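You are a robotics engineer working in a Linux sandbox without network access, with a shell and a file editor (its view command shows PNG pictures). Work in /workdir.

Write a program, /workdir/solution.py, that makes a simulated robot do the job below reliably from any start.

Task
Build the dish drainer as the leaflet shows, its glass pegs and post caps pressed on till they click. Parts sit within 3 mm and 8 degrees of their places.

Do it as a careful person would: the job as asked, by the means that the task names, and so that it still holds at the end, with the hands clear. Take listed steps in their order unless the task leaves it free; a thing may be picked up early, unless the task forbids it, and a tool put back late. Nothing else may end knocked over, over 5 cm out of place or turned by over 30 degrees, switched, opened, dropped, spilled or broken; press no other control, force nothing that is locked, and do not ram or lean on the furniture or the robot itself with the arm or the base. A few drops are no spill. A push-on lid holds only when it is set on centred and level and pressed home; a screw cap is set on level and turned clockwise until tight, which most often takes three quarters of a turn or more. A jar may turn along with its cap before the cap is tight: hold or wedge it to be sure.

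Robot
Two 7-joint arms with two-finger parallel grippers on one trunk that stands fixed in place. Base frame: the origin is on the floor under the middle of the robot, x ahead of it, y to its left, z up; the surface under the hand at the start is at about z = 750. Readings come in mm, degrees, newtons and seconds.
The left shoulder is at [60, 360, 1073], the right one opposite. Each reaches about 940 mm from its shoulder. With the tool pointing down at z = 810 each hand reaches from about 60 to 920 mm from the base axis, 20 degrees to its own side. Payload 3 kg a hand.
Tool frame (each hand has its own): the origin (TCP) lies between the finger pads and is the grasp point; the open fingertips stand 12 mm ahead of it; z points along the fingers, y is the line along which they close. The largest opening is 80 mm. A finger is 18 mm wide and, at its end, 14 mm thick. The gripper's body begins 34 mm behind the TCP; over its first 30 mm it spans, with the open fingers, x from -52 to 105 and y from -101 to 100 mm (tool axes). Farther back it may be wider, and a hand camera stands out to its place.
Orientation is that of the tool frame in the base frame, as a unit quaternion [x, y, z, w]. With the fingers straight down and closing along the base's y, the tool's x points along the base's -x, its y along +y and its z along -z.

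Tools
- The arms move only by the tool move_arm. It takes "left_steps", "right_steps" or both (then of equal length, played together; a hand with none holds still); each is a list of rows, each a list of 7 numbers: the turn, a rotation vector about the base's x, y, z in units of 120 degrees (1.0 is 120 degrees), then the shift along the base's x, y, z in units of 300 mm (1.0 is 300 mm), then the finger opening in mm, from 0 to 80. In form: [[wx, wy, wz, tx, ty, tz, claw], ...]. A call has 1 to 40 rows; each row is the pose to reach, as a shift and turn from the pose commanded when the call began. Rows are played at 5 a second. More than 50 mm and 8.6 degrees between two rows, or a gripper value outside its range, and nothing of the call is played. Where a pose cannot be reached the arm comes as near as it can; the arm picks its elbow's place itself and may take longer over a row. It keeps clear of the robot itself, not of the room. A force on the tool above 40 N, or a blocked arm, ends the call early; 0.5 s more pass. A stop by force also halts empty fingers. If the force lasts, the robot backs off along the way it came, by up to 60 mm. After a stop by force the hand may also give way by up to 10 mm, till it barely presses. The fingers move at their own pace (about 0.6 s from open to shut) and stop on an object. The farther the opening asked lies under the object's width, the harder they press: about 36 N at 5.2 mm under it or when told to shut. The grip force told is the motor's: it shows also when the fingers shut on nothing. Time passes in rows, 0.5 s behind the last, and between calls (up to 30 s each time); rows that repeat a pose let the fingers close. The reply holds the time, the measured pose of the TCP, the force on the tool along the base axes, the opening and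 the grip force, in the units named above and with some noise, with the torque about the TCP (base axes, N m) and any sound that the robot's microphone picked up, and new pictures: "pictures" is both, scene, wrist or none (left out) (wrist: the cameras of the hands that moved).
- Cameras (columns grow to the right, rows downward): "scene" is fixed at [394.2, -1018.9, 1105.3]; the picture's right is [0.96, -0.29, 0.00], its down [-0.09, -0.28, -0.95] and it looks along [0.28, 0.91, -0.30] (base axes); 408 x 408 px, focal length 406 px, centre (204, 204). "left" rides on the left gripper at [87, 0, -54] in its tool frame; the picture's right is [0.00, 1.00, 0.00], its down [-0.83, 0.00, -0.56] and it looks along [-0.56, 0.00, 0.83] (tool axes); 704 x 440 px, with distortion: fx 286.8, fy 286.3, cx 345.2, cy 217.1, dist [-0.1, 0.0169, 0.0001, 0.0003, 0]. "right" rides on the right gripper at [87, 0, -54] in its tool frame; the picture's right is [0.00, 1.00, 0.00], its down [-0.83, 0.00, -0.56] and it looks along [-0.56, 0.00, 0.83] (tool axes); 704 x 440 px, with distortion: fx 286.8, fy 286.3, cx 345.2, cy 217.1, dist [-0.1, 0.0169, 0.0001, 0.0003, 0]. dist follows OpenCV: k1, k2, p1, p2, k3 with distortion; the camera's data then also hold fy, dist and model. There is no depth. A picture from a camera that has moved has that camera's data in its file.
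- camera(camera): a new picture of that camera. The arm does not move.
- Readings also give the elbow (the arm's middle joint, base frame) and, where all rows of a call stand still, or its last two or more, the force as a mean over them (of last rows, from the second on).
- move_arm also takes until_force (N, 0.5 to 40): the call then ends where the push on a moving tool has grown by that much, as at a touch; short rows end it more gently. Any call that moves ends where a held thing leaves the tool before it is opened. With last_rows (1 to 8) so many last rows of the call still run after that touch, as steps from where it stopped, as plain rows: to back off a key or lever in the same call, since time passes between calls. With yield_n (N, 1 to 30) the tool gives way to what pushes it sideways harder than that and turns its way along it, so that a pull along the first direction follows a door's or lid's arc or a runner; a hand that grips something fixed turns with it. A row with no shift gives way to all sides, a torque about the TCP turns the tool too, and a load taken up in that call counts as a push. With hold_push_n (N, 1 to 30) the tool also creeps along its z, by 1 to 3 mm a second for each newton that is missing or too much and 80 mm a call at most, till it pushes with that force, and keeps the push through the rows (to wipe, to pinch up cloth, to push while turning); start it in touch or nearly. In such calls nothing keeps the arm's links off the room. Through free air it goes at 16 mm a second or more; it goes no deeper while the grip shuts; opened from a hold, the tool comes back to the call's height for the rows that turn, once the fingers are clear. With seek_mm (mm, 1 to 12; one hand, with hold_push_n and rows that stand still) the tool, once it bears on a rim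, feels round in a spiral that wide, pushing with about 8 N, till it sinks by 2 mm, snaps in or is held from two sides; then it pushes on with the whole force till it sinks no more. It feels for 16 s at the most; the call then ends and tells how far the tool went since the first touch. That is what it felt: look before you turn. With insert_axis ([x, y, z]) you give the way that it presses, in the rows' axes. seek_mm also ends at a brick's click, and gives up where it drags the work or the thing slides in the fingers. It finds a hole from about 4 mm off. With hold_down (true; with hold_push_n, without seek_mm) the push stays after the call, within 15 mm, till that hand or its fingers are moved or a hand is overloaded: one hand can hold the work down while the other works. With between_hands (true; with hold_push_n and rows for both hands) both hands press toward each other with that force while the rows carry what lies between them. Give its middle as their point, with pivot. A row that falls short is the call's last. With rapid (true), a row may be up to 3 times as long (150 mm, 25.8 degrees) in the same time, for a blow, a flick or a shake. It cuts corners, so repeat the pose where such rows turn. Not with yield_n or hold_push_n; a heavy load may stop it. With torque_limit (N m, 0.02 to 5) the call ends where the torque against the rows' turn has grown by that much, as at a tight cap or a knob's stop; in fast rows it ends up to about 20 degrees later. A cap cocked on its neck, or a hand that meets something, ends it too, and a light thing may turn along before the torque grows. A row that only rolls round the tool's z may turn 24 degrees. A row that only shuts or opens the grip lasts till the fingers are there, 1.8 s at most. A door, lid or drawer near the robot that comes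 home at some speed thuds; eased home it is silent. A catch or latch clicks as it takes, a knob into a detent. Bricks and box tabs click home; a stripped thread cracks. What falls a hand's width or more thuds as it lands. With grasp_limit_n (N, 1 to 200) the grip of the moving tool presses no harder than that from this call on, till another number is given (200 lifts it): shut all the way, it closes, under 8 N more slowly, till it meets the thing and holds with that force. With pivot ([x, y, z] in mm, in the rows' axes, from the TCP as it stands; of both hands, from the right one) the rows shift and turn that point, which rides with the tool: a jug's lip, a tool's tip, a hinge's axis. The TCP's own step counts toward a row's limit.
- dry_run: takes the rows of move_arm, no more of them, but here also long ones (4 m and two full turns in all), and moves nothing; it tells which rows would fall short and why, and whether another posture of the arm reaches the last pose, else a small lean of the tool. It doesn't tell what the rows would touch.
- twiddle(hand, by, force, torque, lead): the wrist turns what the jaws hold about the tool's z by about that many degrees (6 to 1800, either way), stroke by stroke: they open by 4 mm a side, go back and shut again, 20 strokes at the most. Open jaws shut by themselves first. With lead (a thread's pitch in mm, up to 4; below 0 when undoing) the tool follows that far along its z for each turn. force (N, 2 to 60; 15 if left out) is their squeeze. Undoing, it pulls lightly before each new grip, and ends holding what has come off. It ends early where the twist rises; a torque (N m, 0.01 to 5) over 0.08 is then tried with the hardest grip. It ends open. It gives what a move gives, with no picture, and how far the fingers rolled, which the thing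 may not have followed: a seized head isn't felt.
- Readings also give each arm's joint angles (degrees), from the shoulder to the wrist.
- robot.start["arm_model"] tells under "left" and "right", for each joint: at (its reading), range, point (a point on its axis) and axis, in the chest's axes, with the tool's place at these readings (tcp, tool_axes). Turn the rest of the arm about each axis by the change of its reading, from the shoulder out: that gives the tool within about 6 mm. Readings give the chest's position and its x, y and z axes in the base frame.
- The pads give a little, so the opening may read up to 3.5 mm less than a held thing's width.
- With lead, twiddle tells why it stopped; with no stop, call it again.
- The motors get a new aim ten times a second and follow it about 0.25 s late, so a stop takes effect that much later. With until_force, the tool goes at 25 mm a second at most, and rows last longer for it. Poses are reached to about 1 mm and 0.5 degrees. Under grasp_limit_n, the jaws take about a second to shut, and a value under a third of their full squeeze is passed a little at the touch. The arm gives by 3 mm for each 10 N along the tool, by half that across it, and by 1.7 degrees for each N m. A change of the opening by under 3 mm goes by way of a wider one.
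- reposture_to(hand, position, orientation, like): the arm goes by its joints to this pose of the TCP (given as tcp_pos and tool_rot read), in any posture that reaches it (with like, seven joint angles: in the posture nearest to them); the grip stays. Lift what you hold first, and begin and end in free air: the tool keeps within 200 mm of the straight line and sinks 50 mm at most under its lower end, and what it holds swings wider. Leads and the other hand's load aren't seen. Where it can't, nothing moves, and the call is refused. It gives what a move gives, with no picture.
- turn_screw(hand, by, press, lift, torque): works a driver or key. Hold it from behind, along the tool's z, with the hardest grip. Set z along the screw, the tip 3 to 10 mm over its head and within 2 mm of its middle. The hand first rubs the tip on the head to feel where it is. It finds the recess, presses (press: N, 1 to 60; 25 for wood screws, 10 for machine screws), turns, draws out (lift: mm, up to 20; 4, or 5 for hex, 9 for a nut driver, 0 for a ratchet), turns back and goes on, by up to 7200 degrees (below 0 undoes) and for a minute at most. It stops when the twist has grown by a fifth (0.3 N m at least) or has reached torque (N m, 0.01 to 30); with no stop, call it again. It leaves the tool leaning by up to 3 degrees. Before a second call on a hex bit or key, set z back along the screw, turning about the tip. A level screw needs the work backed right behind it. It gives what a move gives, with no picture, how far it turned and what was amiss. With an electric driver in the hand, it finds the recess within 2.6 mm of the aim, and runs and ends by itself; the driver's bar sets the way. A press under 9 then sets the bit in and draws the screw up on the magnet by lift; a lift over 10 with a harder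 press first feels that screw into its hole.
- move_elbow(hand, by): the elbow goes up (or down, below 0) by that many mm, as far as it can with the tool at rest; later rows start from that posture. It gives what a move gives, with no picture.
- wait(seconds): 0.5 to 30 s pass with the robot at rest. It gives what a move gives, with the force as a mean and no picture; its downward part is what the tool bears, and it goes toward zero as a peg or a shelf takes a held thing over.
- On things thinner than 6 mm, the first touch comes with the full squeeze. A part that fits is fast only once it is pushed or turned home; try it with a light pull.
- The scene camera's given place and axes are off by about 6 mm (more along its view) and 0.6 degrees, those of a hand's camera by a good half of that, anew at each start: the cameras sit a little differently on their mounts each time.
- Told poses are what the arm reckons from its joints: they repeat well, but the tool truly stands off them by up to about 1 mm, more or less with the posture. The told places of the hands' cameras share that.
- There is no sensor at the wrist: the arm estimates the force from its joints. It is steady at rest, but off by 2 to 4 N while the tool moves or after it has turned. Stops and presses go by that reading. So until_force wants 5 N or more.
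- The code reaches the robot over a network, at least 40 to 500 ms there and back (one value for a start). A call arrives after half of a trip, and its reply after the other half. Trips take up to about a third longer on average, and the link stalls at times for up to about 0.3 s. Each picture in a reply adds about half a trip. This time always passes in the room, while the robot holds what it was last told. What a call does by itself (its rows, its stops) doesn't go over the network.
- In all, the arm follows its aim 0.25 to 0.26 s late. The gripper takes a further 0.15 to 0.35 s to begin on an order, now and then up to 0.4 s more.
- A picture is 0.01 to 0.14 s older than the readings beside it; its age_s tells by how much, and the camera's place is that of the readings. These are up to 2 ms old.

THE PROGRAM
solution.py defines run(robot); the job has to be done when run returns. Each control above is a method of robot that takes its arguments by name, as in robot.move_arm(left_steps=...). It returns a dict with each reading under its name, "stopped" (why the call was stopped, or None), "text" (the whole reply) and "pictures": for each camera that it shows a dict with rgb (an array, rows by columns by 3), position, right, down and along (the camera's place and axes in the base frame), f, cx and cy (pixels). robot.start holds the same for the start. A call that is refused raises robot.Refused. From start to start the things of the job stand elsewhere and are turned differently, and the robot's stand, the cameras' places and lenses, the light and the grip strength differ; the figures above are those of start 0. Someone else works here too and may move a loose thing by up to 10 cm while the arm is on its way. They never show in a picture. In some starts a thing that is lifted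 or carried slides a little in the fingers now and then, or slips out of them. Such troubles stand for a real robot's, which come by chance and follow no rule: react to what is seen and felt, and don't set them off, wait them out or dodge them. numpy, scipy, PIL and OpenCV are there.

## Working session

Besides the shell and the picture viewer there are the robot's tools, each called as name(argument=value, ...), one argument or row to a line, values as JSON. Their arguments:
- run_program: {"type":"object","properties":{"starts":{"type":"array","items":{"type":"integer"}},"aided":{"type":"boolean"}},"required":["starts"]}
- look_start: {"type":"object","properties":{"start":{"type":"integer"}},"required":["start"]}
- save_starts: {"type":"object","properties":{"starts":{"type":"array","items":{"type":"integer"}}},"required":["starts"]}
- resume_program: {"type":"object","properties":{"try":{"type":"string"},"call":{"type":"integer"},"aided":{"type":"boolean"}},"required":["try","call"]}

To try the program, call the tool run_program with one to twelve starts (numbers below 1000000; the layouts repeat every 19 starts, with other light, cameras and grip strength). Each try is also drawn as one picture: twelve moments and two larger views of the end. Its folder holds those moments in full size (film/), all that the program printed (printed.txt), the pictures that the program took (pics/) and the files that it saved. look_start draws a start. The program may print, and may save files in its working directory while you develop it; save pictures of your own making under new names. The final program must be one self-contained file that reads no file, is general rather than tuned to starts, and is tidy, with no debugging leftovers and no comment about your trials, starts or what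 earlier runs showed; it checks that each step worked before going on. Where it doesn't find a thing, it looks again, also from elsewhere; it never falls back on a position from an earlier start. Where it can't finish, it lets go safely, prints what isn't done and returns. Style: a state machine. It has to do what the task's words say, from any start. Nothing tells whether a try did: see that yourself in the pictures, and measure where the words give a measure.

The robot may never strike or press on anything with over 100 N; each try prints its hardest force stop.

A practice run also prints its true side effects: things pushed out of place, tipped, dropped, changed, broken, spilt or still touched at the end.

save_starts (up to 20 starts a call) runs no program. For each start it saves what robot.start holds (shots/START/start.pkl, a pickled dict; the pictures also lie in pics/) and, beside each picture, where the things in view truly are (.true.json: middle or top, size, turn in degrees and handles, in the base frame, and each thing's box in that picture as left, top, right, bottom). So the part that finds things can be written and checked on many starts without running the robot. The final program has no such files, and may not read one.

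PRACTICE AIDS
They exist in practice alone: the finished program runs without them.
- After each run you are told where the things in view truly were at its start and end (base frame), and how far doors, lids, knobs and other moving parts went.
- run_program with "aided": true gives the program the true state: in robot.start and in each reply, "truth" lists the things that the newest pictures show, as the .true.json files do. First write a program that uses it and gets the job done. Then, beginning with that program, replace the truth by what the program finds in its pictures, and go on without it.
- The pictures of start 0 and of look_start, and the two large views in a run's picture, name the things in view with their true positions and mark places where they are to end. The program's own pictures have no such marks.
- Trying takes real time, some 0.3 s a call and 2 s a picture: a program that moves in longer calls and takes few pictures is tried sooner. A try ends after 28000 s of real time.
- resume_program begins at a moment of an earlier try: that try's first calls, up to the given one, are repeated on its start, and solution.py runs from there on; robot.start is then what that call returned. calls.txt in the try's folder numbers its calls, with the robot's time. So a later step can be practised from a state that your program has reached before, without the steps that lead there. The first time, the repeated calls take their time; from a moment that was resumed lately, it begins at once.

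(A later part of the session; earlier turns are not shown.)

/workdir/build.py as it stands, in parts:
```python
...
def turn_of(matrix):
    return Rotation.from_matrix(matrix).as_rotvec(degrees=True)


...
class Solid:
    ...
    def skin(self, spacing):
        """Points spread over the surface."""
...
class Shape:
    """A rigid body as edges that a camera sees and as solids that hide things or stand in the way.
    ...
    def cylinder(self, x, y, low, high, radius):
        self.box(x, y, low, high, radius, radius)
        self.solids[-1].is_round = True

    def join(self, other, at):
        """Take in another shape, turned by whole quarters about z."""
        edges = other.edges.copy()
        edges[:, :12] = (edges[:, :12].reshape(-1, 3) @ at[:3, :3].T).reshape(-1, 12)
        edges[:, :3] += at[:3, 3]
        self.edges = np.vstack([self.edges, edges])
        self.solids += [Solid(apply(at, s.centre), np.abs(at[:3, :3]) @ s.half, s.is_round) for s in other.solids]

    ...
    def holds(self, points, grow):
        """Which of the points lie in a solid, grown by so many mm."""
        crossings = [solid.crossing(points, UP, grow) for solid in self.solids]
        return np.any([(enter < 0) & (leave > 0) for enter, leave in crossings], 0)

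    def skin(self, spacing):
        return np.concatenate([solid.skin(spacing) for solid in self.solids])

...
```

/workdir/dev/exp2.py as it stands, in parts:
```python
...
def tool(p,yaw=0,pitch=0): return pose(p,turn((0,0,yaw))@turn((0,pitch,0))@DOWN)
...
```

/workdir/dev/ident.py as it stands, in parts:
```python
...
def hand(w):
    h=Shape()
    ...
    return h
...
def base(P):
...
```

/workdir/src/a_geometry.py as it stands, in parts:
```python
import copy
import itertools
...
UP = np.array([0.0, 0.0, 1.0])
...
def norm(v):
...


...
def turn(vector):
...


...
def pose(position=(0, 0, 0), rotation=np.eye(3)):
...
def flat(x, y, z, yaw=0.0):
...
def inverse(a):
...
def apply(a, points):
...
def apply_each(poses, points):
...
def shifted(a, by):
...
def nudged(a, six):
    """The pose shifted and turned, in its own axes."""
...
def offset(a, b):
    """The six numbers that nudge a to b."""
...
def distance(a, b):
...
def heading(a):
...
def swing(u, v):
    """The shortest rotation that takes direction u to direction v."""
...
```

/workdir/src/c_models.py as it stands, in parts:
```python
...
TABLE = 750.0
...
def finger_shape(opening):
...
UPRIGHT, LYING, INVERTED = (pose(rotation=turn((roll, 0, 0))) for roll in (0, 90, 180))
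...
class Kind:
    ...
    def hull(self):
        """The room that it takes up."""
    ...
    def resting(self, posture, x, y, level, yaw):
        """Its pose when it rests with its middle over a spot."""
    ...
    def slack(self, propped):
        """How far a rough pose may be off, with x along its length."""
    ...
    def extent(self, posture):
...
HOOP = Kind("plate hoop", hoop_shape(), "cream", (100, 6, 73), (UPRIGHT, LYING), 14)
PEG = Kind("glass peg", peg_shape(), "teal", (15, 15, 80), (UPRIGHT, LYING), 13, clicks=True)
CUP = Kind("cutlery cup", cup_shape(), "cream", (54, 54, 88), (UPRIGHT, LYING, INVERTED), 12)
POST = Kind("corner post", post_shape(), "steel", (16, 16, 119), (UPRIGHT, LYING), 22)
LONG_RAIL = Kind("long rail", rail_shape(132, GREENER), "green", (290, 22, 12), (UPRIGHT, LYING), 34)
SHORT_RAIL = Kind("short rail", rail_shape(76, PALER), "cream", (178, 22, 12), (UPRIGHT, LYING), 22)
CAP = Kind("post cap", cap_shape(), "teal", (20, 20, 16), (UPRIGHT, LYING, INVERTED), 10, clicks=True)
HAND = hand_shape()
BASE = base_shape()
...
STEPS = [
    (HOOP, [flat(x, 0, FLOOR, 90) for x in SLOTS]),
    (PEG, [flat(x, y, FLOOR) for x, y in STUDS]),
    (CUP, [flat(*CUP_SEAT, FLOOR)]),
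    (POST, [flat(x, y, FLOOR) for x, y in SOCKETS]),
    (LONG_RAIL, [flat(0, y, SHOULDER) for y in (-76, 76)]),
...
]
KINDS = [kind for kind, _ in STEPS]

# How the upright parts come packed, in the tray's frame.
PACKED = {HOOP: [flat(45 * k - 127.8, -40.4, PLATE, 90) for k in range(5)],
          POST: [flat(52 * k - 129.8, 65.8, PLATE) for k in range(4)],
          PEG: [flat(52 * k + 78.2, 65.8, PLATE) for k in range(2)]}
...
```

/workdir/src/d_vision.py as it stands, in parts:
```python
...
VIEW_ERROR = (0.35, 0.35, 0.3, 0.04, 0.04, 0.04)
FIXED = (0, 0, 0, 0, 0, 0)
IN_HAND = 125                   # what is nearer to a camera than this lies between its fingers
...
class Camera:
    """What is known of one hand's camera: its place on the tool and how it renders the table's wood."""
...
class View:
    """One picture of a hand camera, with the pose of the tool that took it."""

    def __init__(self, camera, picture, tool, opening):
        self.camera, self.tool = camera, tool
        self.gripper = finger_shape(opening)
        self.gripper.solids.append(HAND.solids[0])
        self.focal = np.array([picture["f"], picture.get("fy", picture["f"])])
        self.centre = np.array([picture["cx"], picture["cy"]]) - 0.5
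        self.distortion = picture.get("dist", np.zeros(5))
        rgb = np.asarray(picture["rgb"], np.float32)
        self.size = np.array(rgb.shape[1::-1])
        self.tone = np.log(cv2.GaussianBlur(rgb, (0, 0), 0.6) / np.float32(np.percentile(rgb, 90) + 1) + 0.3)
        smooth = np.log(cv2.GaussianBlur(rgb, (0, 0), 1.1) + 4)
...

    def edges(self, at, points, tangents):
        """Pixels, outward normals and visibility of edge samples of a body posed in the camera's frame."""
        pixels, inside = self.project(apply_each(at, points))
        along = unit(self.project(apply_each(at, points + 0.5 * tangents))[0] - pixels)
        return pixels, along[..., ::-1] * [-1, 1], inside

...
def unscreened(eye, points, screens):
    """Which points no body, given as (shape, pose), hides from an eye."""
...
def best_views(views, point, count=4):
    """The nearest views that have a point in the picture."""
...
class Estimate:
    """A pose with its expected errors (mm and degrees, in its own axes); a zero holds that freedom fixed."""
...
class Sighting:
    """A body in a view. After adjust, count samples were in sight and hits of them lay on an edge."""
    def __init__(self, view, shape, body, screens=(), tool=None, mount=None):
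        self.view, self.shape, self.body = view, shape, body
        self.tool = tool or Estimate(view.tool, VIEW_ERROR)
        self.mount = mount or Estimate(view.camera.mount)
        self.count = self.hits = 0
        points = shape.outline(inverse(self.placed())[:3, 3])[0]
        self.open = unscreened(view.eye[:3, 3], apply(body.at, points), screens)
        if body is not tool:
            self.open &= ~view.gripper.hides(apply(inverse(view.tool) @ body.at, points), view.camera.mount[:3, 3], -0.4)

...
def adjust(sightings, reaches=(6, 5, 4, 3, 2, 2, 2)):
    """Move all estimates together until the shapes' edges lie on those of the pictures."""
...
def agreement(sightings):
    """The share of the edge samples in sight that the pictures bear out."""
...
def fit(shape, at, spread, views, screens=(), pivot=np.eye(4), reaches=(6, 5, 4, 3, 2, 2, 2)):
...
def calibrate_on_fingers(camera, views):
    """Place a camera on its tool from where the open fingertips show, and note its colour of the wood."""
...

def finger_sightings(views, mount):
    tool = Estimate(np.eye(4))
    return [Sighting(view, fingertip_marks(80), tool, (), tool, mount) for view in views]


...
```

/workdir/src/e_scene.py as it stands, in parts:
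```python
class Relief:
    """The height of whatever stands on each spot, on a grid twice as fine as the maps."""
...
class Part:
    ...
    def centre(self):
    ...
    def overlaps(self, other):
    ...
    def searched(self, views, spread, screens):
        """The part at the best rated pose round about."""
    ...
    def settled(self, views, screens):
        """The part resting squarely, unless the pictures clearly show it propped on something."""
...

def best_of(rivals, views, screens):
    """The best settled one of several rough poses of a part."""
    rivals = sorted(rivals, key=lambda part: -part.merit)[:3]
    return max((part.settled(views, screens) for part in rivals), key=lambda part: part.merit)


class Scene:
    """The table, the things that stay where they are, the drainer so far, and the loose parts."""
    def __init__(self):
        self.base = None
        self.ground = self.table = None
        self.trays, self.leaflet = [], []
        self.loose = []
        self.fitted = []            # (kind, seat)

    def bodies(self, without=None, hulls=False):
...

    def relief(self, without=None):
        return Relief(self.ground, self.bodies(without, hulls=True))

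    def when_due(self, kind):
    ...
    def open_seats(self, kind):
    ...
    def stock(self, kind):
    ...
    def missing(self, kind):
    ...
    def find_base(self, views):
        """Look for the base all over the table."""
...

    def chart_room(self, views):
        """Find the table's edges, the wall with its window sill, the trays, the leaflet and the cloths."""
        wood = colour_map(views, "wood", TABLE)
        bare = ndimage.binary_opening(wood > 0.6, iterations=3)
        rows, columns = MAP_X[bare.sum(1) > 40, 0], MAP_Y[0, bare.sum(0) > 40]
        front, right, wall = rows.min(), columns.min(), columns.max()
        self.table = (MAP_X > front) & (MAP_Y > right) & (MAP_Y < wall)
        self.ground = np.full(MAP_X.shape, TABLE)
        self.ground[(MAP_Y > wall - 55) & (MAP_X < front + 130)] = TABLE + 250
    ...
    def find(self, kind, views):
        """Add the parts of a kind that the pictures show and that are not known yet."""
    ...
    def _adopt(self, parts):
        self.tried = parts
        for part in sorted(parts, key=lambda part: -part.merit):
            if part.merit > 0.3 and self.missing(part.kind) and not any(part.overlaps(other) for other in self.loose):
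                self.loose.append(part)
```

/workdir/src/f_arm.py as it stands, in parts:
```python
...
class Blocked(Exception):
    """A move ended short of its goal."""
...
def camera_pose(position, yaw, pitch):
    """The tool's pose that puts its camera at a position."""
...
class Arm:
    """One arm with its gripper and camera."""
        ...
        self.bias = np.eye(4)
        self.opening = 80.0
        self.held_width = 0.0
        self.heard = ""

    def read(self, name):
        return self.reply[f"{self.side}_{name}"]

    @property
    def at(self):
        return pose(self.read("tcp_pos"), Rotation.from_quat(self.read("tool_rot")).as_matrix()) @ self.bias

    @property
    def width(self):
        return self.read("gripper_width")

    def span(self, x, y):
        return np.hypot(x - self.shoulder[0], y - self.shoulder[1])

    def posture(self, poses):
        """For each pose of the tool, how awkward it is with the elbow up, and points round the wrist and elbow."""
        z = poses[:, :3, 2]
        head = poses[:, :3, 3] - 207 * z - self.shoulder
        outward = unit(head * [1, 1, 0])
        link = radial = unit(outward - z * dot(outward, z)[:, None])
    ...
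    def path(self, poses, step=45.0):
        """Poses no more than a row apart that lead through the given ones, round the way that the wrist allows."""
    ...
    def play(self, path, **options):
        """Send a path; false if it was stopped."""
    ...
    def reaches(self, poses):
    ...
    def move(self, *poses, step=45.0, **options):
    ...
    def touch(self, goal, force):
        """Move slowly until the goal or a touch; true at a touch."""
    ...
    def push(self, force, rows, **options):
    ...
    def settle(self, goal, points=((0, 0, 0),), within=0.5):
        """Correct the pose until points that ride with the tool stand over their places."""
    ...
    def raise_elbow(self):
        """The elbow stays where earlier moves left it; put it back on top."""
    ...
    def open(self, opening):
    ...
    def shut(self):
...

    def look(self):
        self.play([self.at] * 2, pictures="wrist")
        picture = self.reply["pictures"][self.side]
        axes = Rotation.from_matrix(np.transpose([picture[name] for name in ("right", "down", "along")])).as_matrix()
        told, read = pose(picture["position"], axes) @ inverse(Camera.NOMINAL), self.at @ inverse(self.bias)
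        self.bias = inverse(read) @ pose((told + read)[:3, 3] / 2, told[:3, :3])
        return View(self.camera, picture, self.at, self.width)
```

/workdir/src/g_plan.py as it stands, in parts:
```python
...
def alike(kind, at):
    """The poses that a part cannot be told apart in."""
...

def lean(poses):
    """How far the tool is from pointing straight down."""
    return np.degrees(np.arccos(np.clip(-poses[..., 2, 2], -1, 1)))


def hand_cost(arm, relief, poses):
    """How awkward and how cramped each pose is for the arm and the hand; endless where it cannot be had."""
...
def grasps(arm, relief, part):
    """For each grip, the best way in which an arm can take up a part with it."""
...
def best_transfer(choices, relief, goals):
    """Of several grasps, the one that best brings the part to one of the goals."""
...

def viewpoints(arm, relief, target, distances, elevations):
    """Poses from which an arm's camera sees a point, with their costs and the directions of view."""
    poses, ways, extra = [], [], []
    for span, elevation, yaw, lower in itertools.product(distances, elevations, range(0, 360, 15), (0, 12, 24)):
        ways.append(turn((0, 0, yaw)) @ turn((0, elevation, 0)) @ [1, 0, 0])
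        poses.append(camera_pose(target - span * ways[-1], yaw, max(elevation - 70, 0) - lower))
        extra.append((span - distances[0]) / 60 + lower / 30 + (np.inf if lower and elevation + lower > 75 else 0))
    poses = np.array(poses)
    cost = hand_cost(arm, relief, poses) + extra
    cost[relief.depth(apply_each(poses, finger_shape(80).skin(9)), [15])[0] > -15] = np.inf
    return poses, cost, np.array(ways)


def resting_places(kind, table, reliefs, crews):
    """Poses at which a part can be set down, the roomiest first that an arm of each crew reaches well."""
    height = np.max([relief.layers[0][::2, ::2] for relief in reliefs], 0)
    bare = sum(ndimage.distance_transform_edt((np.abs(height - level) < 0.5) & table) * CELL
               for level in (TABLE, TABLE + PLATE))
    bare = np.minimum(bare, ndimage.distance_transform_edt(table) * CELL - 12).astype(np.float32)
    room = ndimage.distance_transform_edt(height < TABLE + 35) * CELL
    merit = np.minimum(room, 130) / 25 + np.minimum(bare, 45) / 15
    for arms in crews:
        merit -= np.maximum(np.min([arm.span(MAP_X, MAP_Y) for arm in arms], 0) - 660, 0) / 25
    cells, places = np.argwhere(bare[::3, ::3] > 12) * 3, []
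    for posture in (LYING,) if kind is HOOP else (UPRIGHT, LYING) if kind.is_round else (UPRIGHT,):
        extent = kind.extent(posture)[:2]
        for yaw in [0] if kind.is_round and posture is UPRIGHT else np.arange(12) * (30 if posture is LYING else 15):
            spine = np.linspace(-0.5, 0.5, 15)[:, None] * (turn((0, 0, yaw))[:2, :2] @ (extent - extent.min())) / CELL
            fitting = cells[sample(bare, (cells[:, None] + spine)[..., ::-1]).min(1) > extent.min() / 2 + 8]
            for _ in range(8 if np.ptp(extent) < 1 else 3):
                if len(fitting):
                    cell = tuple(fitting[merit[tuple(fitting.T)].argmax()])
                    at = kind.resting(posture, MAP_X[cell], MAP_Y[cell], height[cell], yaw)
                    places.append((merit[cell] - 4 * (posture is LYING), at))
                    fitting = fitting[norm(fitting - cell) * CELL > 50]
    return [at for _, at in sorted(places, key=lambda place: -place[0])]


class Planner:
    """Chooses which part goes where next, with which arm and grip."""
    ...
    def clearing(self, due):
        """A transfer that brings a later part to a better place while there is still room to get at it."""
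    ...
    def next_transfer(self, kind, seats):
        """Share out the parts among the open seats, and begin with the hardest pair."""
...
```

```bash
cd /workdir && python - <<'E'
p='src/d_vision.py';s=open(p).read()
s=s.replace('''    """One picture of a hand camera, with the pose of the tool that took it."""

    def __init__(self, camera, picture, tool, opening):
        self.camera, self.tool = camera, tool
''','''    """One picture of a hand camera, with the pose of the tool that took it and the bodies of the other hand."""

    def __init__(self, camera, picture, tool, opening, screens=()):
        self.camera, self.tool, self.screens = camera, tool, screens
''')
s=s.replace('''    def edges(self, at, points, tangents):''','''    def sees(self, points, screens):
        return unscreened(self.eye[:3, 3], points, [*screens, *self.screens])

    def edges(self, at, points, tangents):''')
s=s.replace("unscreened(view.eye[:3, 3], ","view.sees(")
s=s.replace('''def finger_sightings(views, mount):''','''def calibrate_on_base(base, views):
    """Refine the cameras' places until all views agree on the base; gives the base's pose."""
    body, sightings = Estimate(base, (5, 5, 0.3, 0, 0, 2)), []
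    mounts = {view.camera: Estimate(view.camera.mount, (2, 2, 2, 0.3, 0.3, 0.3)) for view in views}
    for view in views:
        mount = mounts[view.camera]
        sightings += [Sighting(view, BASE, body, mount=mount), *finger_sightings([view], mount)]
    adjust(sightings)
    for camera, mount in mounts.items():
        camera.mount = mount.at
    return body.at


def finger_sightings(views, mount):''')
open(p,'w').write(s)

p='src/e_scene.py';s=open(p).read()
s=s.replace('''    def relief(self, without=None):
        return Relief(self.ground, self.bodies(without, hulls=True))
''','''    def relief(self, without=None, more=()):
        return Relief(self.ground, [*self.bodies(without, hulls=True), *more])
''')
s=s.replace('''    def chart_room(self, views):''','''    def track_base(self, views, more=()):
        """Follow the drainer, which slides easily, and tie the other hand's views to the first one by it."""
        frame = Shape()
        frame.join(BASE, np.eye(4))
        for kind, seat in self.fitted:
            if kind in FRAME:
                frame.join(kind.shape, seat)
        screens = [body for body in self.bodies()[1:] if body[0] not in [kind.shape for kind in FRAME]] + list(more)
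        for reach in (0, 5, 12):
            at = search(frame, None, self.base, (reach, reach, 0, 0, 0, reach / 3), views, screens) if reach else self.base
            body = Estimate(flat(*at[:2, 3], TABLE, heading(at)), (3, 3, 0.7, 0.1, 0.1, 1))
            errors = [FIXED] + [VIEW_ERROR if view.camera is views[0].camera else ARM_ERROR for view in views[1:]]
            sightings = [Sighting(view, frame, body, screens, Estimate(view.tool, error))
                         for view, error in zip(views, errors)]
            adjust(sightings)
            self.quality = [agreement([s]) for s in sightings]
            if agreement(sightings) > 0.5:
                self.base = body.at
                for sighting in sightings:
                    sighting.view.tool = sighting.tool.at
                return True
        return False

    def seat_pose(self, kind, seat, views, more=()):
        """Where a part belongs now; the tips of the posts that it goes on are looked up, as posts have some play."""
        at = self.base @ seat
        posts = [self.base @ place for other, place in self.fitted if other is POST
                 and kind.hull.holds(apply(inverse(seat), [[*place[:2, 3], seat[2, 3] + 1]]), 0)[0]]
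        if not posts:
            return at
        screens = [body for body in self.bodies() if body[0] is not POST.shape] + list(more)
        seen = [fit(POST.shape, post, (0.3, 0.3, 0.3, 0.6, 0.6, 0), views, screens)[0] for post in posts]
        due, found = (apply_each(inverse(at) @ np.array(poses), POST.size[2] * UP[None])[:, 0] for poses in (posts, seen))
        yaw = np.degrees(np.cross(due, found)[:, 2].sum() / (np.sum(due[:, :2] ** 2) + 1))
        return at @ flat(*(found - due).mean(0)[:2], 0, yaw)

    def chart_room(self, views):''')
s=s.replace('''        self.loose = []
''','''        self.loose = []
        self.ruled_out = []         # what looked like a part from afar, and is none
''',1)
s=s.replace('''            if part.merit > 0.3 and self.missing(part.kind) and not any(part.overlaps(other) for other in self.loose):
''','''            known = self.loose + [other for other in self.ruled_out if part.merit < other.merit + 0.1]
            if part.merit > 0.3 and self.missing(part.kind) and not any(part.overlaps(other) for other in known):
''')
s=s.replace('''def best_of(rivals, views, screens):''','''def reviewed(part, views, screens):
    """A known part as close pictures show it, whichever way up it turns out to be."""
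    kind = part.kind
    spread = kind.slack(part.tilt % 90 > 1)
    best = max(part.fitted(views, spread, screens), part.searched(views, spread, screens).settled(views, screens),
               key=lambda rival: rival.merit)
    if kind in (CAP, CUP) and best.merit < 0.85:
        level = part.centre[2] - kind.extent(part.at)[2] / 2
        poses = [kind.resting(posture, *part.centre[:2], level, yaw) for posture in kind.postures
                 for yaw in (range(0, 360, 45) if posture is LYING else [0])]
        other = best_of([Part(kind, at).searched(views, kind.slack(False), screens) for at in poses], views, screens)
        best = max(best, other, key=lambda rival: rival.merit)
    return best


def best_of(rivals, views, screens):''')
open(p,'w').write(s)

p='src/d_vision.py';s=open(p).read()
s=s.replace("FIXED = (0, 0","ARM_ERROR = (1.5, 1.5, 1.5, 0.2, 0.2, 0.2)\nFIXED = (0, 0")
open(p,'w').write(s)

p='src/c_models.py';s=open(p).read()
s=s.replace("KINDS = [kind for kind, _ in STEPS]\n","KINDS = [kind for kind, _ in STEPS]\nRAILS = (LONG_RAIL, SHORT_RAIL)\nFRAME = (POST, *RAILS)\n")
open(p,'w').write(s)

p='src/f_arm.py';s=open(p).read()
s=s.replace('''    def span(self, x, y):''','''    @property
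    def bodies(self):
        """The hand and the wrist as (shape, pose)."""
        wrist = Shape()
        for x, y, z in self.posture(self.at[None])[1][0]:
            wrist.cylinder(x, y, z, z + 40, 40)
        return [(HAND, self.at), (finger_shape(self.width), self.at), (wrist, np.eye(4))]

    def span(self, x, y):''')
s=s.replace("    def look(self):","    def look(self, screens=()):").replace("self.at, self.width)\n","self.at, self.width, screens)\n")
open(p,'w').write(s)

p='src/g_plan.py';s=open(p).read()
a=s.index("def viewpoints");b=s.index("def resting_places")
s=s[:a]+'''def close_poses(arm, relief, tool):
    """Two poses, side by side behind one of the tool's, that look at what lies between its fingers there."""
    found = []
    for side in (-1, 1):
        tries = np.array([shifted(nudged(tool, (0, side * aside, -80, 0, 0, 0)), rise * UP)
                          for rise in range(0, 151, 25) for aside in (55, 20)])
        clear = relief.depth(apply_each(tries, finger_shape(80).skin(9)), [10])[0] < -10
        found += list(tries[clear & np.isfinite(hand_cost(arm, relief, tries))][:1])
    return found or [shifted(tool, 80 * UP)]


def side_poses(arm, relief, points, across, screens):
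    """Poses from which an arm's camera sees some points, as nearly along a direction as may be; the best first."""
    poses, costs, fingers = [], [], finger_shape(80)
    for span, elevation, yaw, pitch in itertools.product((240, 320, 400), (25, 35, 50), range(0, 360, 15), (0, -20)):
        way = turn((0, 0, yaw)) @ turn((0, elevation, 0)) @ [1, 0, 0]
        poses.append(camera_pose(points.mean(0) - span * way, yaw, pitch))
        costs.append(span / 100 - pitch / 50 - 5 * abs(way @ across))
    poses = np.array(poses)
    costs = costs + hand_cost(arm, relief, poses)
    costs[relief.depth(apply_each(poses, fingers.skin(9)), [15])[0] > -15] = np.inf
    for k in np.flatnonzero(np.isfinite(costs)):
        eye = poses[k] @ Camera.NOMINAL
        local = apply(inverse(eye), points)
        seen = (np.abs(local[:, :2]) < local[:, 2:] * (1.1, 0.7)).all(1)
        costs[k] -= 10 * np.mean(seen & unscreened(eye[:3, 3], points, [(fingers, poses[k]), *screens]))
    return poses[np.argsort(costs)[:np.isfinite(costs).sum()]]


'''+s[b:]
open(p,'w').write(s)
E
cat > src/h_job.py <<'E'
# ---------------------------------------------------------------- the job

# Places (x, y, yaw) of the cameras for a look over the table, and for a second one from elsewhere.
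SCANS = [
    {"right": [(470, -380, 0), (660, -380, 0), (660, -120, 0), (470, -120, 0)],
     "left": [(470, 120, 0), (660, 120, 0), (660, 330, 0), (470, 330, 0)]},
    {"right": [(380, -470, -25), (570, -500, -25), (700, -250, 10), (400, -100, 25)],
     "left": [(380, 100, -25), (600, 30, -15), (700, 240, 10), (400, 320, 25)]},
]
FIRM = (0.8, 0.2, 0.8, 0.3, 0.5, 0.2)       # how well a part's place in the fingers is known, in the tool's axes
SLID = (5, 0.3, 5, 1, 8, 0.3)               # the same after it has slid
PATIENCE = 30                               # setbacks before giving up


class State(Enum):
    SURVEY = auto()
    CHOOSE = auto()
    SEARCH = auto()
    INSPECT = auto()
    GRASP = auto()
    CARRY = auto()
    ALIGN = auto()
    INSERT = auto()
    PRESS = auto()
    BACK_OUT = auto()
    SET_DOWN = auto()
    RELEASE = auto()
    VERIFY = auto()
    RECOVER = auto()
    FINISH = auto()
    DONE = auto()


class Job:
    """The state machine: each state is a method that does its step, checks it and names the next state."""

    def __init__(self, robot):
        self.robot = robot
        self.arms = [Arm(robot, "left"), Arm(robot, "right")]
        self.scene = Scene()
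        self.planner = Planner(self.scene, self.arms)
        self.plan = None
        self.step = None
        self.misses = self.setbacks = 0

    def run(self):
        state = State.SURVEY
        while state is not State.DONE:
            try:
                state = getattr(self, state.name.lower())()
            except Dropped:
                state = self.setback(f"the {self.kind.name} slipped out of the fingers", State.RECOVER)
            except (Blocked, self.robot.Refused) as trouble:
                state = State.DONE if state is State.FINISH else self.setback(trouble, State.RECOVER)

    def setback(self, what, state):
        print(f"Setback: {what}")
        self.setbacks += 1
        return state if self.setbacks < PATIENCE else State.FINISH

    # ------------------------------------------------------------ moving and looking

    @property
    def arm(self):
        return self.plan.arm

    @property
    def kind(self):
        return self.plan.part.kind

    @property
    def held(self):
        """The pose of the part in the fingers."""
        return self.arm.at @ inverse(self.plan.grip)

    def over_goal(self, height):
        """The tool's pose that holds the part so far above its goal."""
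        return shifted(self.plan.goal @ self.plan.grip, height * UP)

    def other(self, arm):
        return self.arms[arm is self.arms[0]]

    def surroundings(self, arm):
        other = self.other(arm)
        return self.scene.relief(more=other.bodies + ([(self.kind.hull, self.held)] if other.held_width else []))

    def route(self, arm, goal):
        load = apply(inverse(self.plan.grip), self.kind.hull.skin(10)) if arm.held_width else np.zeros((0, 3))
        return route(arm, self.surroundings(arm), goal, load)

    def travel(self, arm, goal):
        arm.move(*self.route(arm, goal), step=30 if arm.held_width else 45)
        arm.raise_elbow()

    def park(self, arm):
        if distance(arm.at, arm.rest) > 20:
            self.travel(arm, arm.rest)

    def look(self, arm):
        return arm.look(self.other(arm).bodies)

    def scan(self, places):
        """Pictures of the whole table, from high above all that stands on it."""
        views = []
        for arm in self.arms:
            arm.opening = 80.0
            for x, y, yaw in places[arm.side]:
                arm.move(camera_pose((x, y, 1070), yaw, 22))
                views.append(self.look(arm))
            arm.move(arm.rest)
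        return views

    def close_views(self, arm, tool):
        """Pictures of the spot that lies between the fingers at a pose of the tool, one after the other."""
        for at in close_poses(arm, self.surroundings(arm), tool):
            self.travel(arm, at)
            yield self.look(arm)

    def side_views(self):
        """A picture of the held part by the other hand, if that can get a look at it."""
        watcher, points = self.other(self.arm), apply(self.held, self.kind.hull.skin(8))
        if distance(watcher.at, watcher.rest) > 20:
            return [self.look(watcher)]
        watcher.opening = 80.0
        screens = self.scene.bodies() + self.arm.bodies
        for at in side_poses(watcher, self.surroundings(watcher), points, self.arm.at[:3, 1], screens)[:6]:
            with contextlib.suppress(Blocked):
                if watcher.reaches(self.route(watcher, at)):
                    self.travel(watcher, at)
                    return [self.look(watcher)]
        return []

    def gauge(self, views):
        """Measure the drainer and the part's place in the fingers; true if the part sits where it was thought to."""
        shape, grip = self.kind.shape, self.plan.grip
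        if not self.scene.track_base(views, [(shape, self.held)]):
            raise Blocked("the drainer is not where it was")
        screens = self.scene.bodies()
        firm, firm_quality = fit(shape, self.held, FIRM, views, screens, grip)
        slid = search(shape, self.kind.colour, self.held, SLID, views, screens, grip)
        slid, slid_quality = fit(shape, slid, SLID, views, screens, grip)
        in_place = firm_quality > slid_quality - 0.08
        self.note = firm_quality, slid_quality, offset(self.arm.at, firm @ grip), offset(self.arm.at, slid @ grip)
        if in_place or len(views) > 1:
            self.plan.grip = inverse(firm if in_place else slid) @ self.arm.at
        return in_place and firm_quality > 0.5

    # ------------------------------------------------------------ the states

    def survey(self):
        for arm in self.arms:
            arm.move(shifted(arm.at, (0, arm.sign * 300 - arm.at[1, 3], 0)), arm.rest)
        views = []
        for places in SCANS:
            views += self.scan(places)
            for arm in self.arms:
                calibrate_on_fingers(arm.camera, [view for view in views if view.camera is arm.camera])
            if self.scene.find_base(views):
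                self.scene.base = calibrate_on_base(self.scene.base, views)
                self.scene.chart_room(views)
                for kind in (HOOP, POST, PEG, LONG_RAIL, SHORT_RAIL, CUP, CAP):
                    self.scene.find(kind, views)
                return State.CHOOSE
        print("The drainer's base was not found.")
        return State.FINISH

    def choose(self):
        due = next((kind for kind in KINDS if self.scene.open_seats(kind)), None)
        if due is None:
            return State.FINISH
        self.misses, self.plan = 0, due is not self.step and self.planner.clearing(due)
        if not self.plan:
            self.step = due
            if not self.scene.stock(due):
                return State.SEARCH
            self.plan = self.planner.next_transfer(due, self.scene.open_seats(due))
        if not self.plan:
            self.scene.loose = [part for part in self.scene.loose if part.kind is not due]
            return self.setback(f"no way to get at a {due.name}", State.SEARCH)
        return State.INSPECT

    def search(self):
        for arm in self.arms:
            self.park(arm)
        views = []
        for places in SCANS:
            views += self.scan(places)
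            if not self.scene.track_base(best_views(views, self.scene.base[:3, 3])):
                self.scene.find_base(views)
            self.scene.find(self.step, views)
            if self.scene.stock(self.step):
                return State.CHOOSE
        print(f"No {self.step.name} was found.")
        return State.FINISH

    def inspect(self):
        """Look at the chosen part from close by, and plan its grasp anew from there."""
        part = self.plan.part
        self.park(self.other(self.arm))
        views = list(self.close_views(self.arm, self.plan.grasp))
        seen = reviewed(part, views, self.scene.bodies(part))
        self.note = seen.merit, offset(part.at, seen.at)
        if seen.merit < 0.45:
            self.scene.loose.remove(part)
            self.scene.ruled_out.append(part)
            self.scene.find(part.kind, views)
            return self.setback(f"a {part.kind.name} is not where it was seen", State.CHOOSE)
        part.at = seen.at
        relief = self.scene.relief(part)
        plan = best_transfer(grasps(self.arm, relief, part), relief, alike(part.kind, self.plan.goal))
        if not plan:
            return self.setback(f"a {part.kind.name} lies otherwise than it seemed", State.CHOOSE)
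        self.plan = replace(plan, seat=self.plan.seat)
        return State.GRASP

    def grasp(self):
        arm, plan = self.arm, self.plan
        arm.open(plan.opening)
        top = apply(plan.part.at, self.kind.hull.skin(20))[:, 2].max()
        above = shifted(plan.grasp, max(top + 20 - plan.grasp[2, 3], 20) * UP)
        self.travel(arm, above)
        arm.settle(above, within=1.0)
        if arm.touch(plan.grasp, 8) and distance(arm.at, plan.grasp) > 3.5:
            return self.miss_grasp("the fingers met something on the way down", above)
        arm.shut()
        if abs(arm.width - plan.width) > 3:
            return self.miss_grasp(f"the fingers shut to {arm.width} mm", above)
        plan.grip = nudged(plan.grip, offset(plan.grasp, arm.at) * (1, 0, 1, 0, 1, 0))
        arm.held_width = arm.width
        self.scene.loose.remove(plan.part)
        arm.move(shifted(arm.at, 25 * UP), step=6)
        return State.CARRY

    def miss_grasp(self, what, above):
        self.plan.part.failed += (self.plan.grasp,)
        self.arm.open(self.plan.opening)
        self.arm.move(above, step=10)
        return self.setback(f"{self.kind.name}: {what}", State.INSPECT)

    def carry(self):
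        self.travel(self.arm, self.over_goal(self.kind.depth + 14))
        return State.SET_DOWN if self.plan.seat is None else State.ALIGN

    def align(self):
        """Measure the part against its seat; from the side as well, where one camera cannot tell."""
        views = [self.look(self.arm)]
        if self.kind in RAILS or self.misses or not self.gauge(views):
            views += self.side_views() or views
            self.gauge(views)
        seat = self.scene.seat_pose(self.kind, self.plan.seat, views, [(self.kind.shape, self.held)])
        self.plan.goal = nearest_alike(self.kind, seat, self.held)
        return State.INSERT

    def insert(self):
        arm, depth = self.arm, self.kind.depth
        ends = np.outer((-0.45, 0.45), (self.kind.size[0], 0, 0))
        arm.heard = ""
        arm.move(self.over_goal(depth + 10), self.over_goal(depth + 4), step=10)
        arm.settle(self.over_goal(depth + 3), apply(inverse(self.plan.grip), ends))
        touched = arm.touch(self.over_goal(-6), 8)
        gap = (self.held - self.plan.goal)[2, 3]
        self.note = touched, offset(self.plan.goal, self.held), arm.heard
        if touched and self.kind.clicks and gap < depth - 1.5:
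            return State.PRESS
        if touched and abs(gap) < 3:
            return State.RELEASE
        return self.setback(f"the {self.kind.name} stopped {gap:.0f} mm above its seat", State.BACK_OUT)

    def press(self):
        self.note = []
        for force in (15, 24, 30, 30):
            if "click" in self.arm.heard:
                return State.RELEASE
            self.arm.push(force, 5)
            self.note.append((force, offset(self.plan.goal, self.held)[:3], self.arm.heard))
        return self.setback(f"the {self.kind.name} did not click", State.BACK_OUT)

    def back_out(self):
        self.misses += 1
        self.arm.move(shifted(self.arm.at, (self.over_goal(self.kind.depth + 14) - self.arm.at)[2, 3] * UP), step=6)
        return State.ALIGN

    def set_down(self):
        self.arm.move(self.over_goal(12), step=10)
        self.arm.touch(self.over_goal(-4), 6)
        return State.RELEASE

    def release(self):
        self.plan.part.at = self.held
        self.arm.open(self.plan.width + 8)
        top = apply(self.held, self.kind.hull.skin(20))[:, 2].max()
        self.arm.move(shifted(self.arm.at, max(top + 25 - self.arm.at[2, 3], 25) * UP), step=10)
        return State.VERIFY

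    def verify(self):
        part, seat = self.plan.part, self.plan.seat
        self.park(self.other(self.arm))
        self.scene.loose.append(part)
        if seat is None:
            part.at, part.moves, part.failed = self.plan.goal, part.moves + 1, ()
            return State.CHOOSE
        views = []
        for view in self.close_views(self.arm, self.over_goal(0)):
            views.append(view)
            self.scene.track_base(views)
            at = nearest_alike(part.kind, self.scene.base @ seat, part.at)
            seen = Part(part.kind, at).fitted(views, (1.5, 1.5, 1.5, 2, 2, 1), self.scene.bodies(part))
            self.note = seen.merit, offset(at, seen.at)
            if seen.merit > 0.45 and norm(seen.centre - Part(part.kind, at).centre) < 2 and seen.tilt < 4:
                self.scene.loose.remove(part)
                self.scene.fitted.append((part.kind, seat))
                return State.CHOOSE
        return self.setback(f"the {part.kind.name} does not sit in its place", State.FINISH)

    def recover(self):
        return State.FINISH

    def finish(self):
        for arm in self.arms:
            self.park(arm)
        for kind in KINDS:
            if self.scene.open_seats(kind):
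                print(f"Not done: {len(self.scene.open_seats(kind))} x {kind.name}")
        return State.DONE


def run(robot):
    Job(robot).run()
E
sed -i 's/^import copy/import contextlib\nimport copy/' src/a_geometry.py
python - <<'E'
p='/workdir/src/g_plan.py';s=open(p).read()
s=s.replace('''def lean(poses):''','''def nearest_alike(kind, at, present):
    """Of those poses, the one that takes the least turn from the present one."""
    if kind.is_round:
        return pose(at[:3, 3], swing(present[:3, 2], at[:3, 2]) @ present[:3, :3])
    return max(alike(kind, at), key=lambda other: other[:3, 0] @ present[:3, 0])


def lean(poses):''')
open(p,'w').write(s)
E
cat > dev/hook.py <<'E'


# ---- development only
import pickle,time,traceback,os
np.set_printoptions(precision=1,suppress=True,linewidth=250)
_SH=[];_LOG=open('log.txt','w');_J=[]
def _f(x):
    if isinstance(x,(list,tuple)):return '('+' '.join(map(_f,x))+')'
    if isinstance(x,np.ndarray):return '['+' '.join('%.1f'%v for v in x.ravel())+']'
    if isinstance(x,(float,np.floating)):return '%.2f'%x
    return str(x)
def _log(*a): _LOG.write(' '.join(map(_f,a))+'\n');_LOG.flush()
def _state(j):
    sc=j.scene;p=j.plan
    return dict(base=sc.base,trays=[a for _,a in sc.trays],leaflet=[a for _,a in sc.leaflet],loose=[(q.kind.name,q.at,q.merit,q.moves) for q in sc.loose],
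      fitted=[(k.name,[s is x for x in dict(STEPS)[k]].index(True)) for k,s in sc.fitted],cams={a.side:(a.camera.mount,a.camera.wood) for a in j.arms},
      arms={a.side:(a.at,a.width,a.held_width) for a in j.arms},
      plan=p and dict(arm=p.arm.side,kind=p.part.kind.name,at=p.part.at,grasp=p.grasp,grip=p.grip,goal=p.goal,seat=p.seat,width=p.width,opening=p.opening))
_look=Arm.look
def _look2(s,*a):
    v=_look(s,*a);p=dict(s.reply['pictures'][s.side]);p['rgb']=cv2.imencode('.png',np.asarray(p['rgb']))[1]
    _SH.append(dict(tag=_J[0].now,hand=s.side,pic=p,tool=v.tool,w=s.width,truth=s.reply.get('truth'),state=_state(_J[0])));return v
Arm.look=_look2
_take=Arm._take;_N=[0]
def _take2(s,r):
    _N[0]+=1
    if r.get('heard') or (r['stopped'] and 'as much as was asked' not in r['stopped']): _log('   !',s.side,r['clock'],r.get('heard'),(r['stopped'] or '')[:130],r[s.side+'_tcp_pos'],r[s.side+'_gripper_width'])
    return _take(s,r)
Arm._take=_take2
def _wrap(n):
    f=getattr(Job,n)
    def g(j):
        j.now=n;j.note='';j.scene.quality='';t=time.process_time();k=len(_SH);b=j.scene.base;r=None
        try:
            r=f(j);return r
        finally:
            p=j.plan;x=[]
            if n=='choose' and p:x=['==',p.part.kind.name,p.arm.side,p.cost,p.part.centre,'->',p.goal[:3,3],'seat' if p.seat is not None else 'DOWN','lean',round(float(lean(p.grasp))),round(float(lean(p.goal@p.grip)))]
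            if n in('survey','search'):x=[(q.kind.name[-4:],q.centre.round(),round(q.tilt),q.merit) for q in j.scene.loose if q.kind not in PACKED or q.merit<.5 or q.tilt>3]+['missing',[j.scene.missing(k) for k in KINDS]]
            if b is not None and j.scene.base is not b:x+=['base',j.scene.quality,offset(b,j.scene.base)[[0,1,2,5]]]
            if x or j.note!='':_log(n,'#%d-%d'%(k,len(_SH)-1) if len(_SH)>k else '','t%d'%max(a.reply['clock'] for a in j.arms),'%.0fs'%(time.process_time()-t),j.note,*x)
    setattr(Job,n,g)
for _s in State:
    if _s is not State.DONE:_wrap(_s.name.lower())
_sb=Job.setback
def _sb2(j,w,s): _log('SETBACK',str(w)[:150]);return _sb(j,str(w)[:90],s)
Job.setback=_sb2
def run(robot):
    j=Job(robot);_J.append(j)
    try:j.run()
    except Exception:_log(traceback.format_exc());print(traceback.format_exc()[-700:])
    finally:
        pickle.dump(dict(shots=_SH,ground=j.scene.ground,table=j.scene.table),open('shots.pkl','wb'));print('cpu %.0f'%time.process_time(),'pics',len(_SH))
E
cat > mk.sh <<'E'
#!/bin/bash
cd /workdir; if [ "$1" = final ]; then cat src/*.py > solution.py; else cat src/*.py dev/hook.py > solution.py; fi; python -m py_compile solution.py
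E
chmod +x mk.sh; sed -i 's/^PATIENCE = 30 /PATIENCE = 8  /' src/h_job.py; ./mk.sh
```

```text
(no output)
```

run_program(
  starts=[4],
  aided=true,
)

```text
start 4: the program ran to its end; ended at 111 s after 41 calls; force stops 0; side effects: none; picture: runs/009_start4/film.png
truly, at the start (base frame, mm): drainer base middle [561.0, -29.0, 766.0], turned 169.0 degrees; plate hoop middle [452.0, 215.0, 795.0], turned 1.0 degrees; plate hoop middle [497.0, 216.0, 795.0], turned 1.0 degrees; plate hoop middle [542.0, 217.0, 795.0], turned 1.0 degrees; plate hoop middle [587.0, 218.0, 795.0], turned 1.0 degrees; plate hoop middle [632.0, 219.0, 795.0], turned 1.0 degrees; cutlery cup middle [434.0, 450.0, 794.0], turned 174.0 degrees; corner post middle [447.0, 321.0, 817.0], turned 91.0 degrees; corner post middle [499.0, 322.0, 817.0], turned 91.0 degrees; corner post middle [551.0, 323.0, 817.0], turned 91.0 degrees; corner post middle [603.0, 325.0, 817.0], turned 91.0 degrees; long rail middle [541.0, -202.0, 772.0], turned -3.0 degrees; short rail middle [497.0, -473.0, 756.0], turned -133.0 degrees; long rail middle [538.0, -254.0, 772.0], turned -3.0 degrees; short rail middle [473.0, -363.0, 772.0], turned -93.0 degrees; glass peg middle [655.0, 326.0, 798.0], turned 91.0 degrees
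truly, at the end (base frame, mm): drainer base middle [561.0, -29.0, 766.0], turned 169.0 degrees; plate hoop middle [452.0, 215.0, 795.0], turned 1.0 degrees; plate hoop middle [497.0, 216.0, 795.0], turned 1.0 degrees; plate hoop middle [542.0, 217.0, 795.0], turned 1.0 degrees; plate hoop middle [587.0, 218.0, 795.0], turned 1.0 degrees; plate hoop middle [556.0, -29.0, 797.0], turned 169.0 degrees; cutlery cup middle [434.0, 450.0, 794.0], turned 174.0 degrees; corner post middle [447.0, 321.0, 817.0], turned 91.0 degrees; corner post middle [499.0, 322.0, 817.0], turned 91.0 degrees; corner post middle [551.0, 323.0, 817.0], turned 91.0 degrees; long rail middle [541.0, -202.0, 772.0], turned -3.0 degrees; short rail middle [497.0, -473.0, 756.0], turned -133.0 degrees; long rail middle [538.0, -254.0, 772.0], turned -3.0 degrees; short rail middle [473.0, -363.0, 772.0], turned -93.0 degrees; glass peg middle [655.0, 326.0, 798.0], turned 91.0 degrees; glass peg middle [707.0, 327.0, 798.0], turned 91.0 degrees
Setback: the left arm fell short
cpu 31 pics 12
```

```bash
cd /workdir && cat runs/009_start4/log.txt; tail -5 runs/009_start4/calls.txt | cut -c1-400
```

```text
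survey #0-7 t38 26s  (rail [541.0 -202.0 772.0] 0 0.75) (rail [539.0 -254.0 772.0] 0 0.72) (rail [474.0 -363.0 772.0] 0 0.90) (rail [498.0 -473.0 756.0] 0 0.89) ( cup [434.0 451.0 794.0] 0 0.76) ( cap [725.0 -321.0 758.0] 0 0.91) ( cap [563.0 -295.0 767.0] 0 0.88) ( cap [610.0 -294.0 768.0] 0 0.88) ( cap [618.0 -403.0 761.0] 0 0.75) missing (0 0 0 0 0 0 0)
choose  t38 1s  == plate hoop left 1.93 [631.6 219.7 794.5] -> [556.0 -27.9 760.1] seat lean 15 15
inspect #8-9 t73 1s (0.67 [0.2 0.3 -0.2 0.0 0.0 -0.1])
align #10-11 t102 1s (0.61 0.63 [0.4 -0.0 0.3 0.1 -0.1 -0.0] [0.6 -0.0 0.5 0.3 -0.3 0.1]) base (0.87 0.85) [0.4 0.6 -0.3 -0.0]
insert  t107 0s (True [-0.7 0.3 0.0 0.2 0.0 0.0] )
SETBACK the left arm fell short
37 104.0 s move_arm
38 105.2 s move_arm
39 107.2 s move_arm
40 108.8 s move_arm
41 110.4 s move_arm
```

```bash
cd /workdir && python - <<'E'
p='dev/hook.py';s=open(p).read()
s=s.replace("Arm._take=_take2\n","""Arm._take=_take2
_TR=open('trace.txt','w');_play=Arm.play
def _play2(s,path,**o):
    try:return _play(s,path,**o)
    finally:
        r=s.reply;_TR.write(' '.join(map(_f,[r['clock'],_J[0].now,s.side[0],len(path),path[-1][:3,3],'err',(s.at-path[-1])[:3,3],turn_of(s.at[:3,:3]@path[-1][:3,:3].T),'F',np.array(s.read('force')),'w',s.width,'q',np.round(s.read('joint angles')).astype(int).tolist(),{k:v for k,v in o.items() if k!='insert_axis'} or '',
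          [(k,str(v)[:90]) for k,v in r.items() if k not in s.robot.start and 'allow' not in k and 'mean' not in k and 'so far' not in k] or '']))+'\\n');_TR.flush()
Arm.play=_play2
""")
open(p,'w').write(s)
E
./mk.sh
```

```text
(no output)
```

run_program(
  starts=[4],
  aided=true,
)

```text
start 4: the program ran to its end; ended at 107 s after 41 calls; force stops 0; side effects: none; picture: runs/010_start4/film.png
truly, at the start (base frame, mm): drainer base middle [561.0, -29.0, 766.0], turned 169.0 degrees; plate hoop middle [452.0, 215.0, 795.0], turned 1.0 degrees; plate hoop middle [497.0, 216.0, 795.0], turned 1.0 degrees; plate hoop middle [542.0, 217.0, 795.0], turned 1.0 degrees; plate hoop middle [587.0, 218.0, 795.0], turned 1.0 degrees; plate hoop middle [632.0, 219.0, 795.0], turned 1.0 degrees; cutlery cup middle [434.0, 450.0, 794.0], turned 174.0 degrees; corner post middle [447.0, 321.0, 817.0], turned 91.0 degrees; corner post middle [499.0, 322.0, 817.0], turned 91.0 degrees; corner post middle [551.0, 323.0, 817.0], turned 91.0 degrees; corner post middle [603.0, 325.0, 817.0], turned 91.0 degrees; long rail middle [541.0, -202.0, 772.0], turned -3.0 degrees; short rail middle [497.0, -473.0, 756.0], turned -133.0 degrees; long rail middle [538.0, -254.0, 772.0], turned -3.0 degrees; short rail middle [473.0, -363.0, 772.0], turned -93.0 degrees; glass peg middle [655.0, 326.0, 798.0], turned 91.0 degrees
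truly, at the end (base frame, mm): drainer base middle [561.0, -29.0, 766.0], turned 169.0 degrees; plate hoop middle [452.0, 215.0, 795.0], turned 1.0 degrees; plate hoop middle [497.0, 216.0, 795.0], turned 1.0 degrees; plate hoop middle [542.0, 217.0, 795.0], turned 1.0 degrees; plate hoop middle [587.0, 218.0, 795.0], turned 1.0 degrees; plate hoop middle [556.0, -28.0, 797.0], turned 169.0 degrees; cutlery cup middle [434.0, 450.0, 794.0], turned 174.0 degrees; corner post middle [447.0, 321.0, 817.0], turned 91.0 degrees; corner post middle [499.0, 322.0, 817.0], turned 91.0 degrees; corner post middle [551.0, 323.0, 817.0], turned 91.0 degrees; long rail middle [541.0, -202.0, 772.0], turned -3.0 degrees; short rail middle [497.0, -473.0, 756.0], turned -133.0 degrees; long rail middle [538.0, -254.0, 772.0], turned -3.0 degrees; short rail middle [473.0, -363.0, 772.0], turned -93.0 degrees; glass peg middle [655.0, 326.0, 798.0], turned 91.0 degrees; glass peg middle [707.0, 327.0, 798.0], turned 91.0 degrees
Setback: the left arm fell short
cpu 26 pics 12
```

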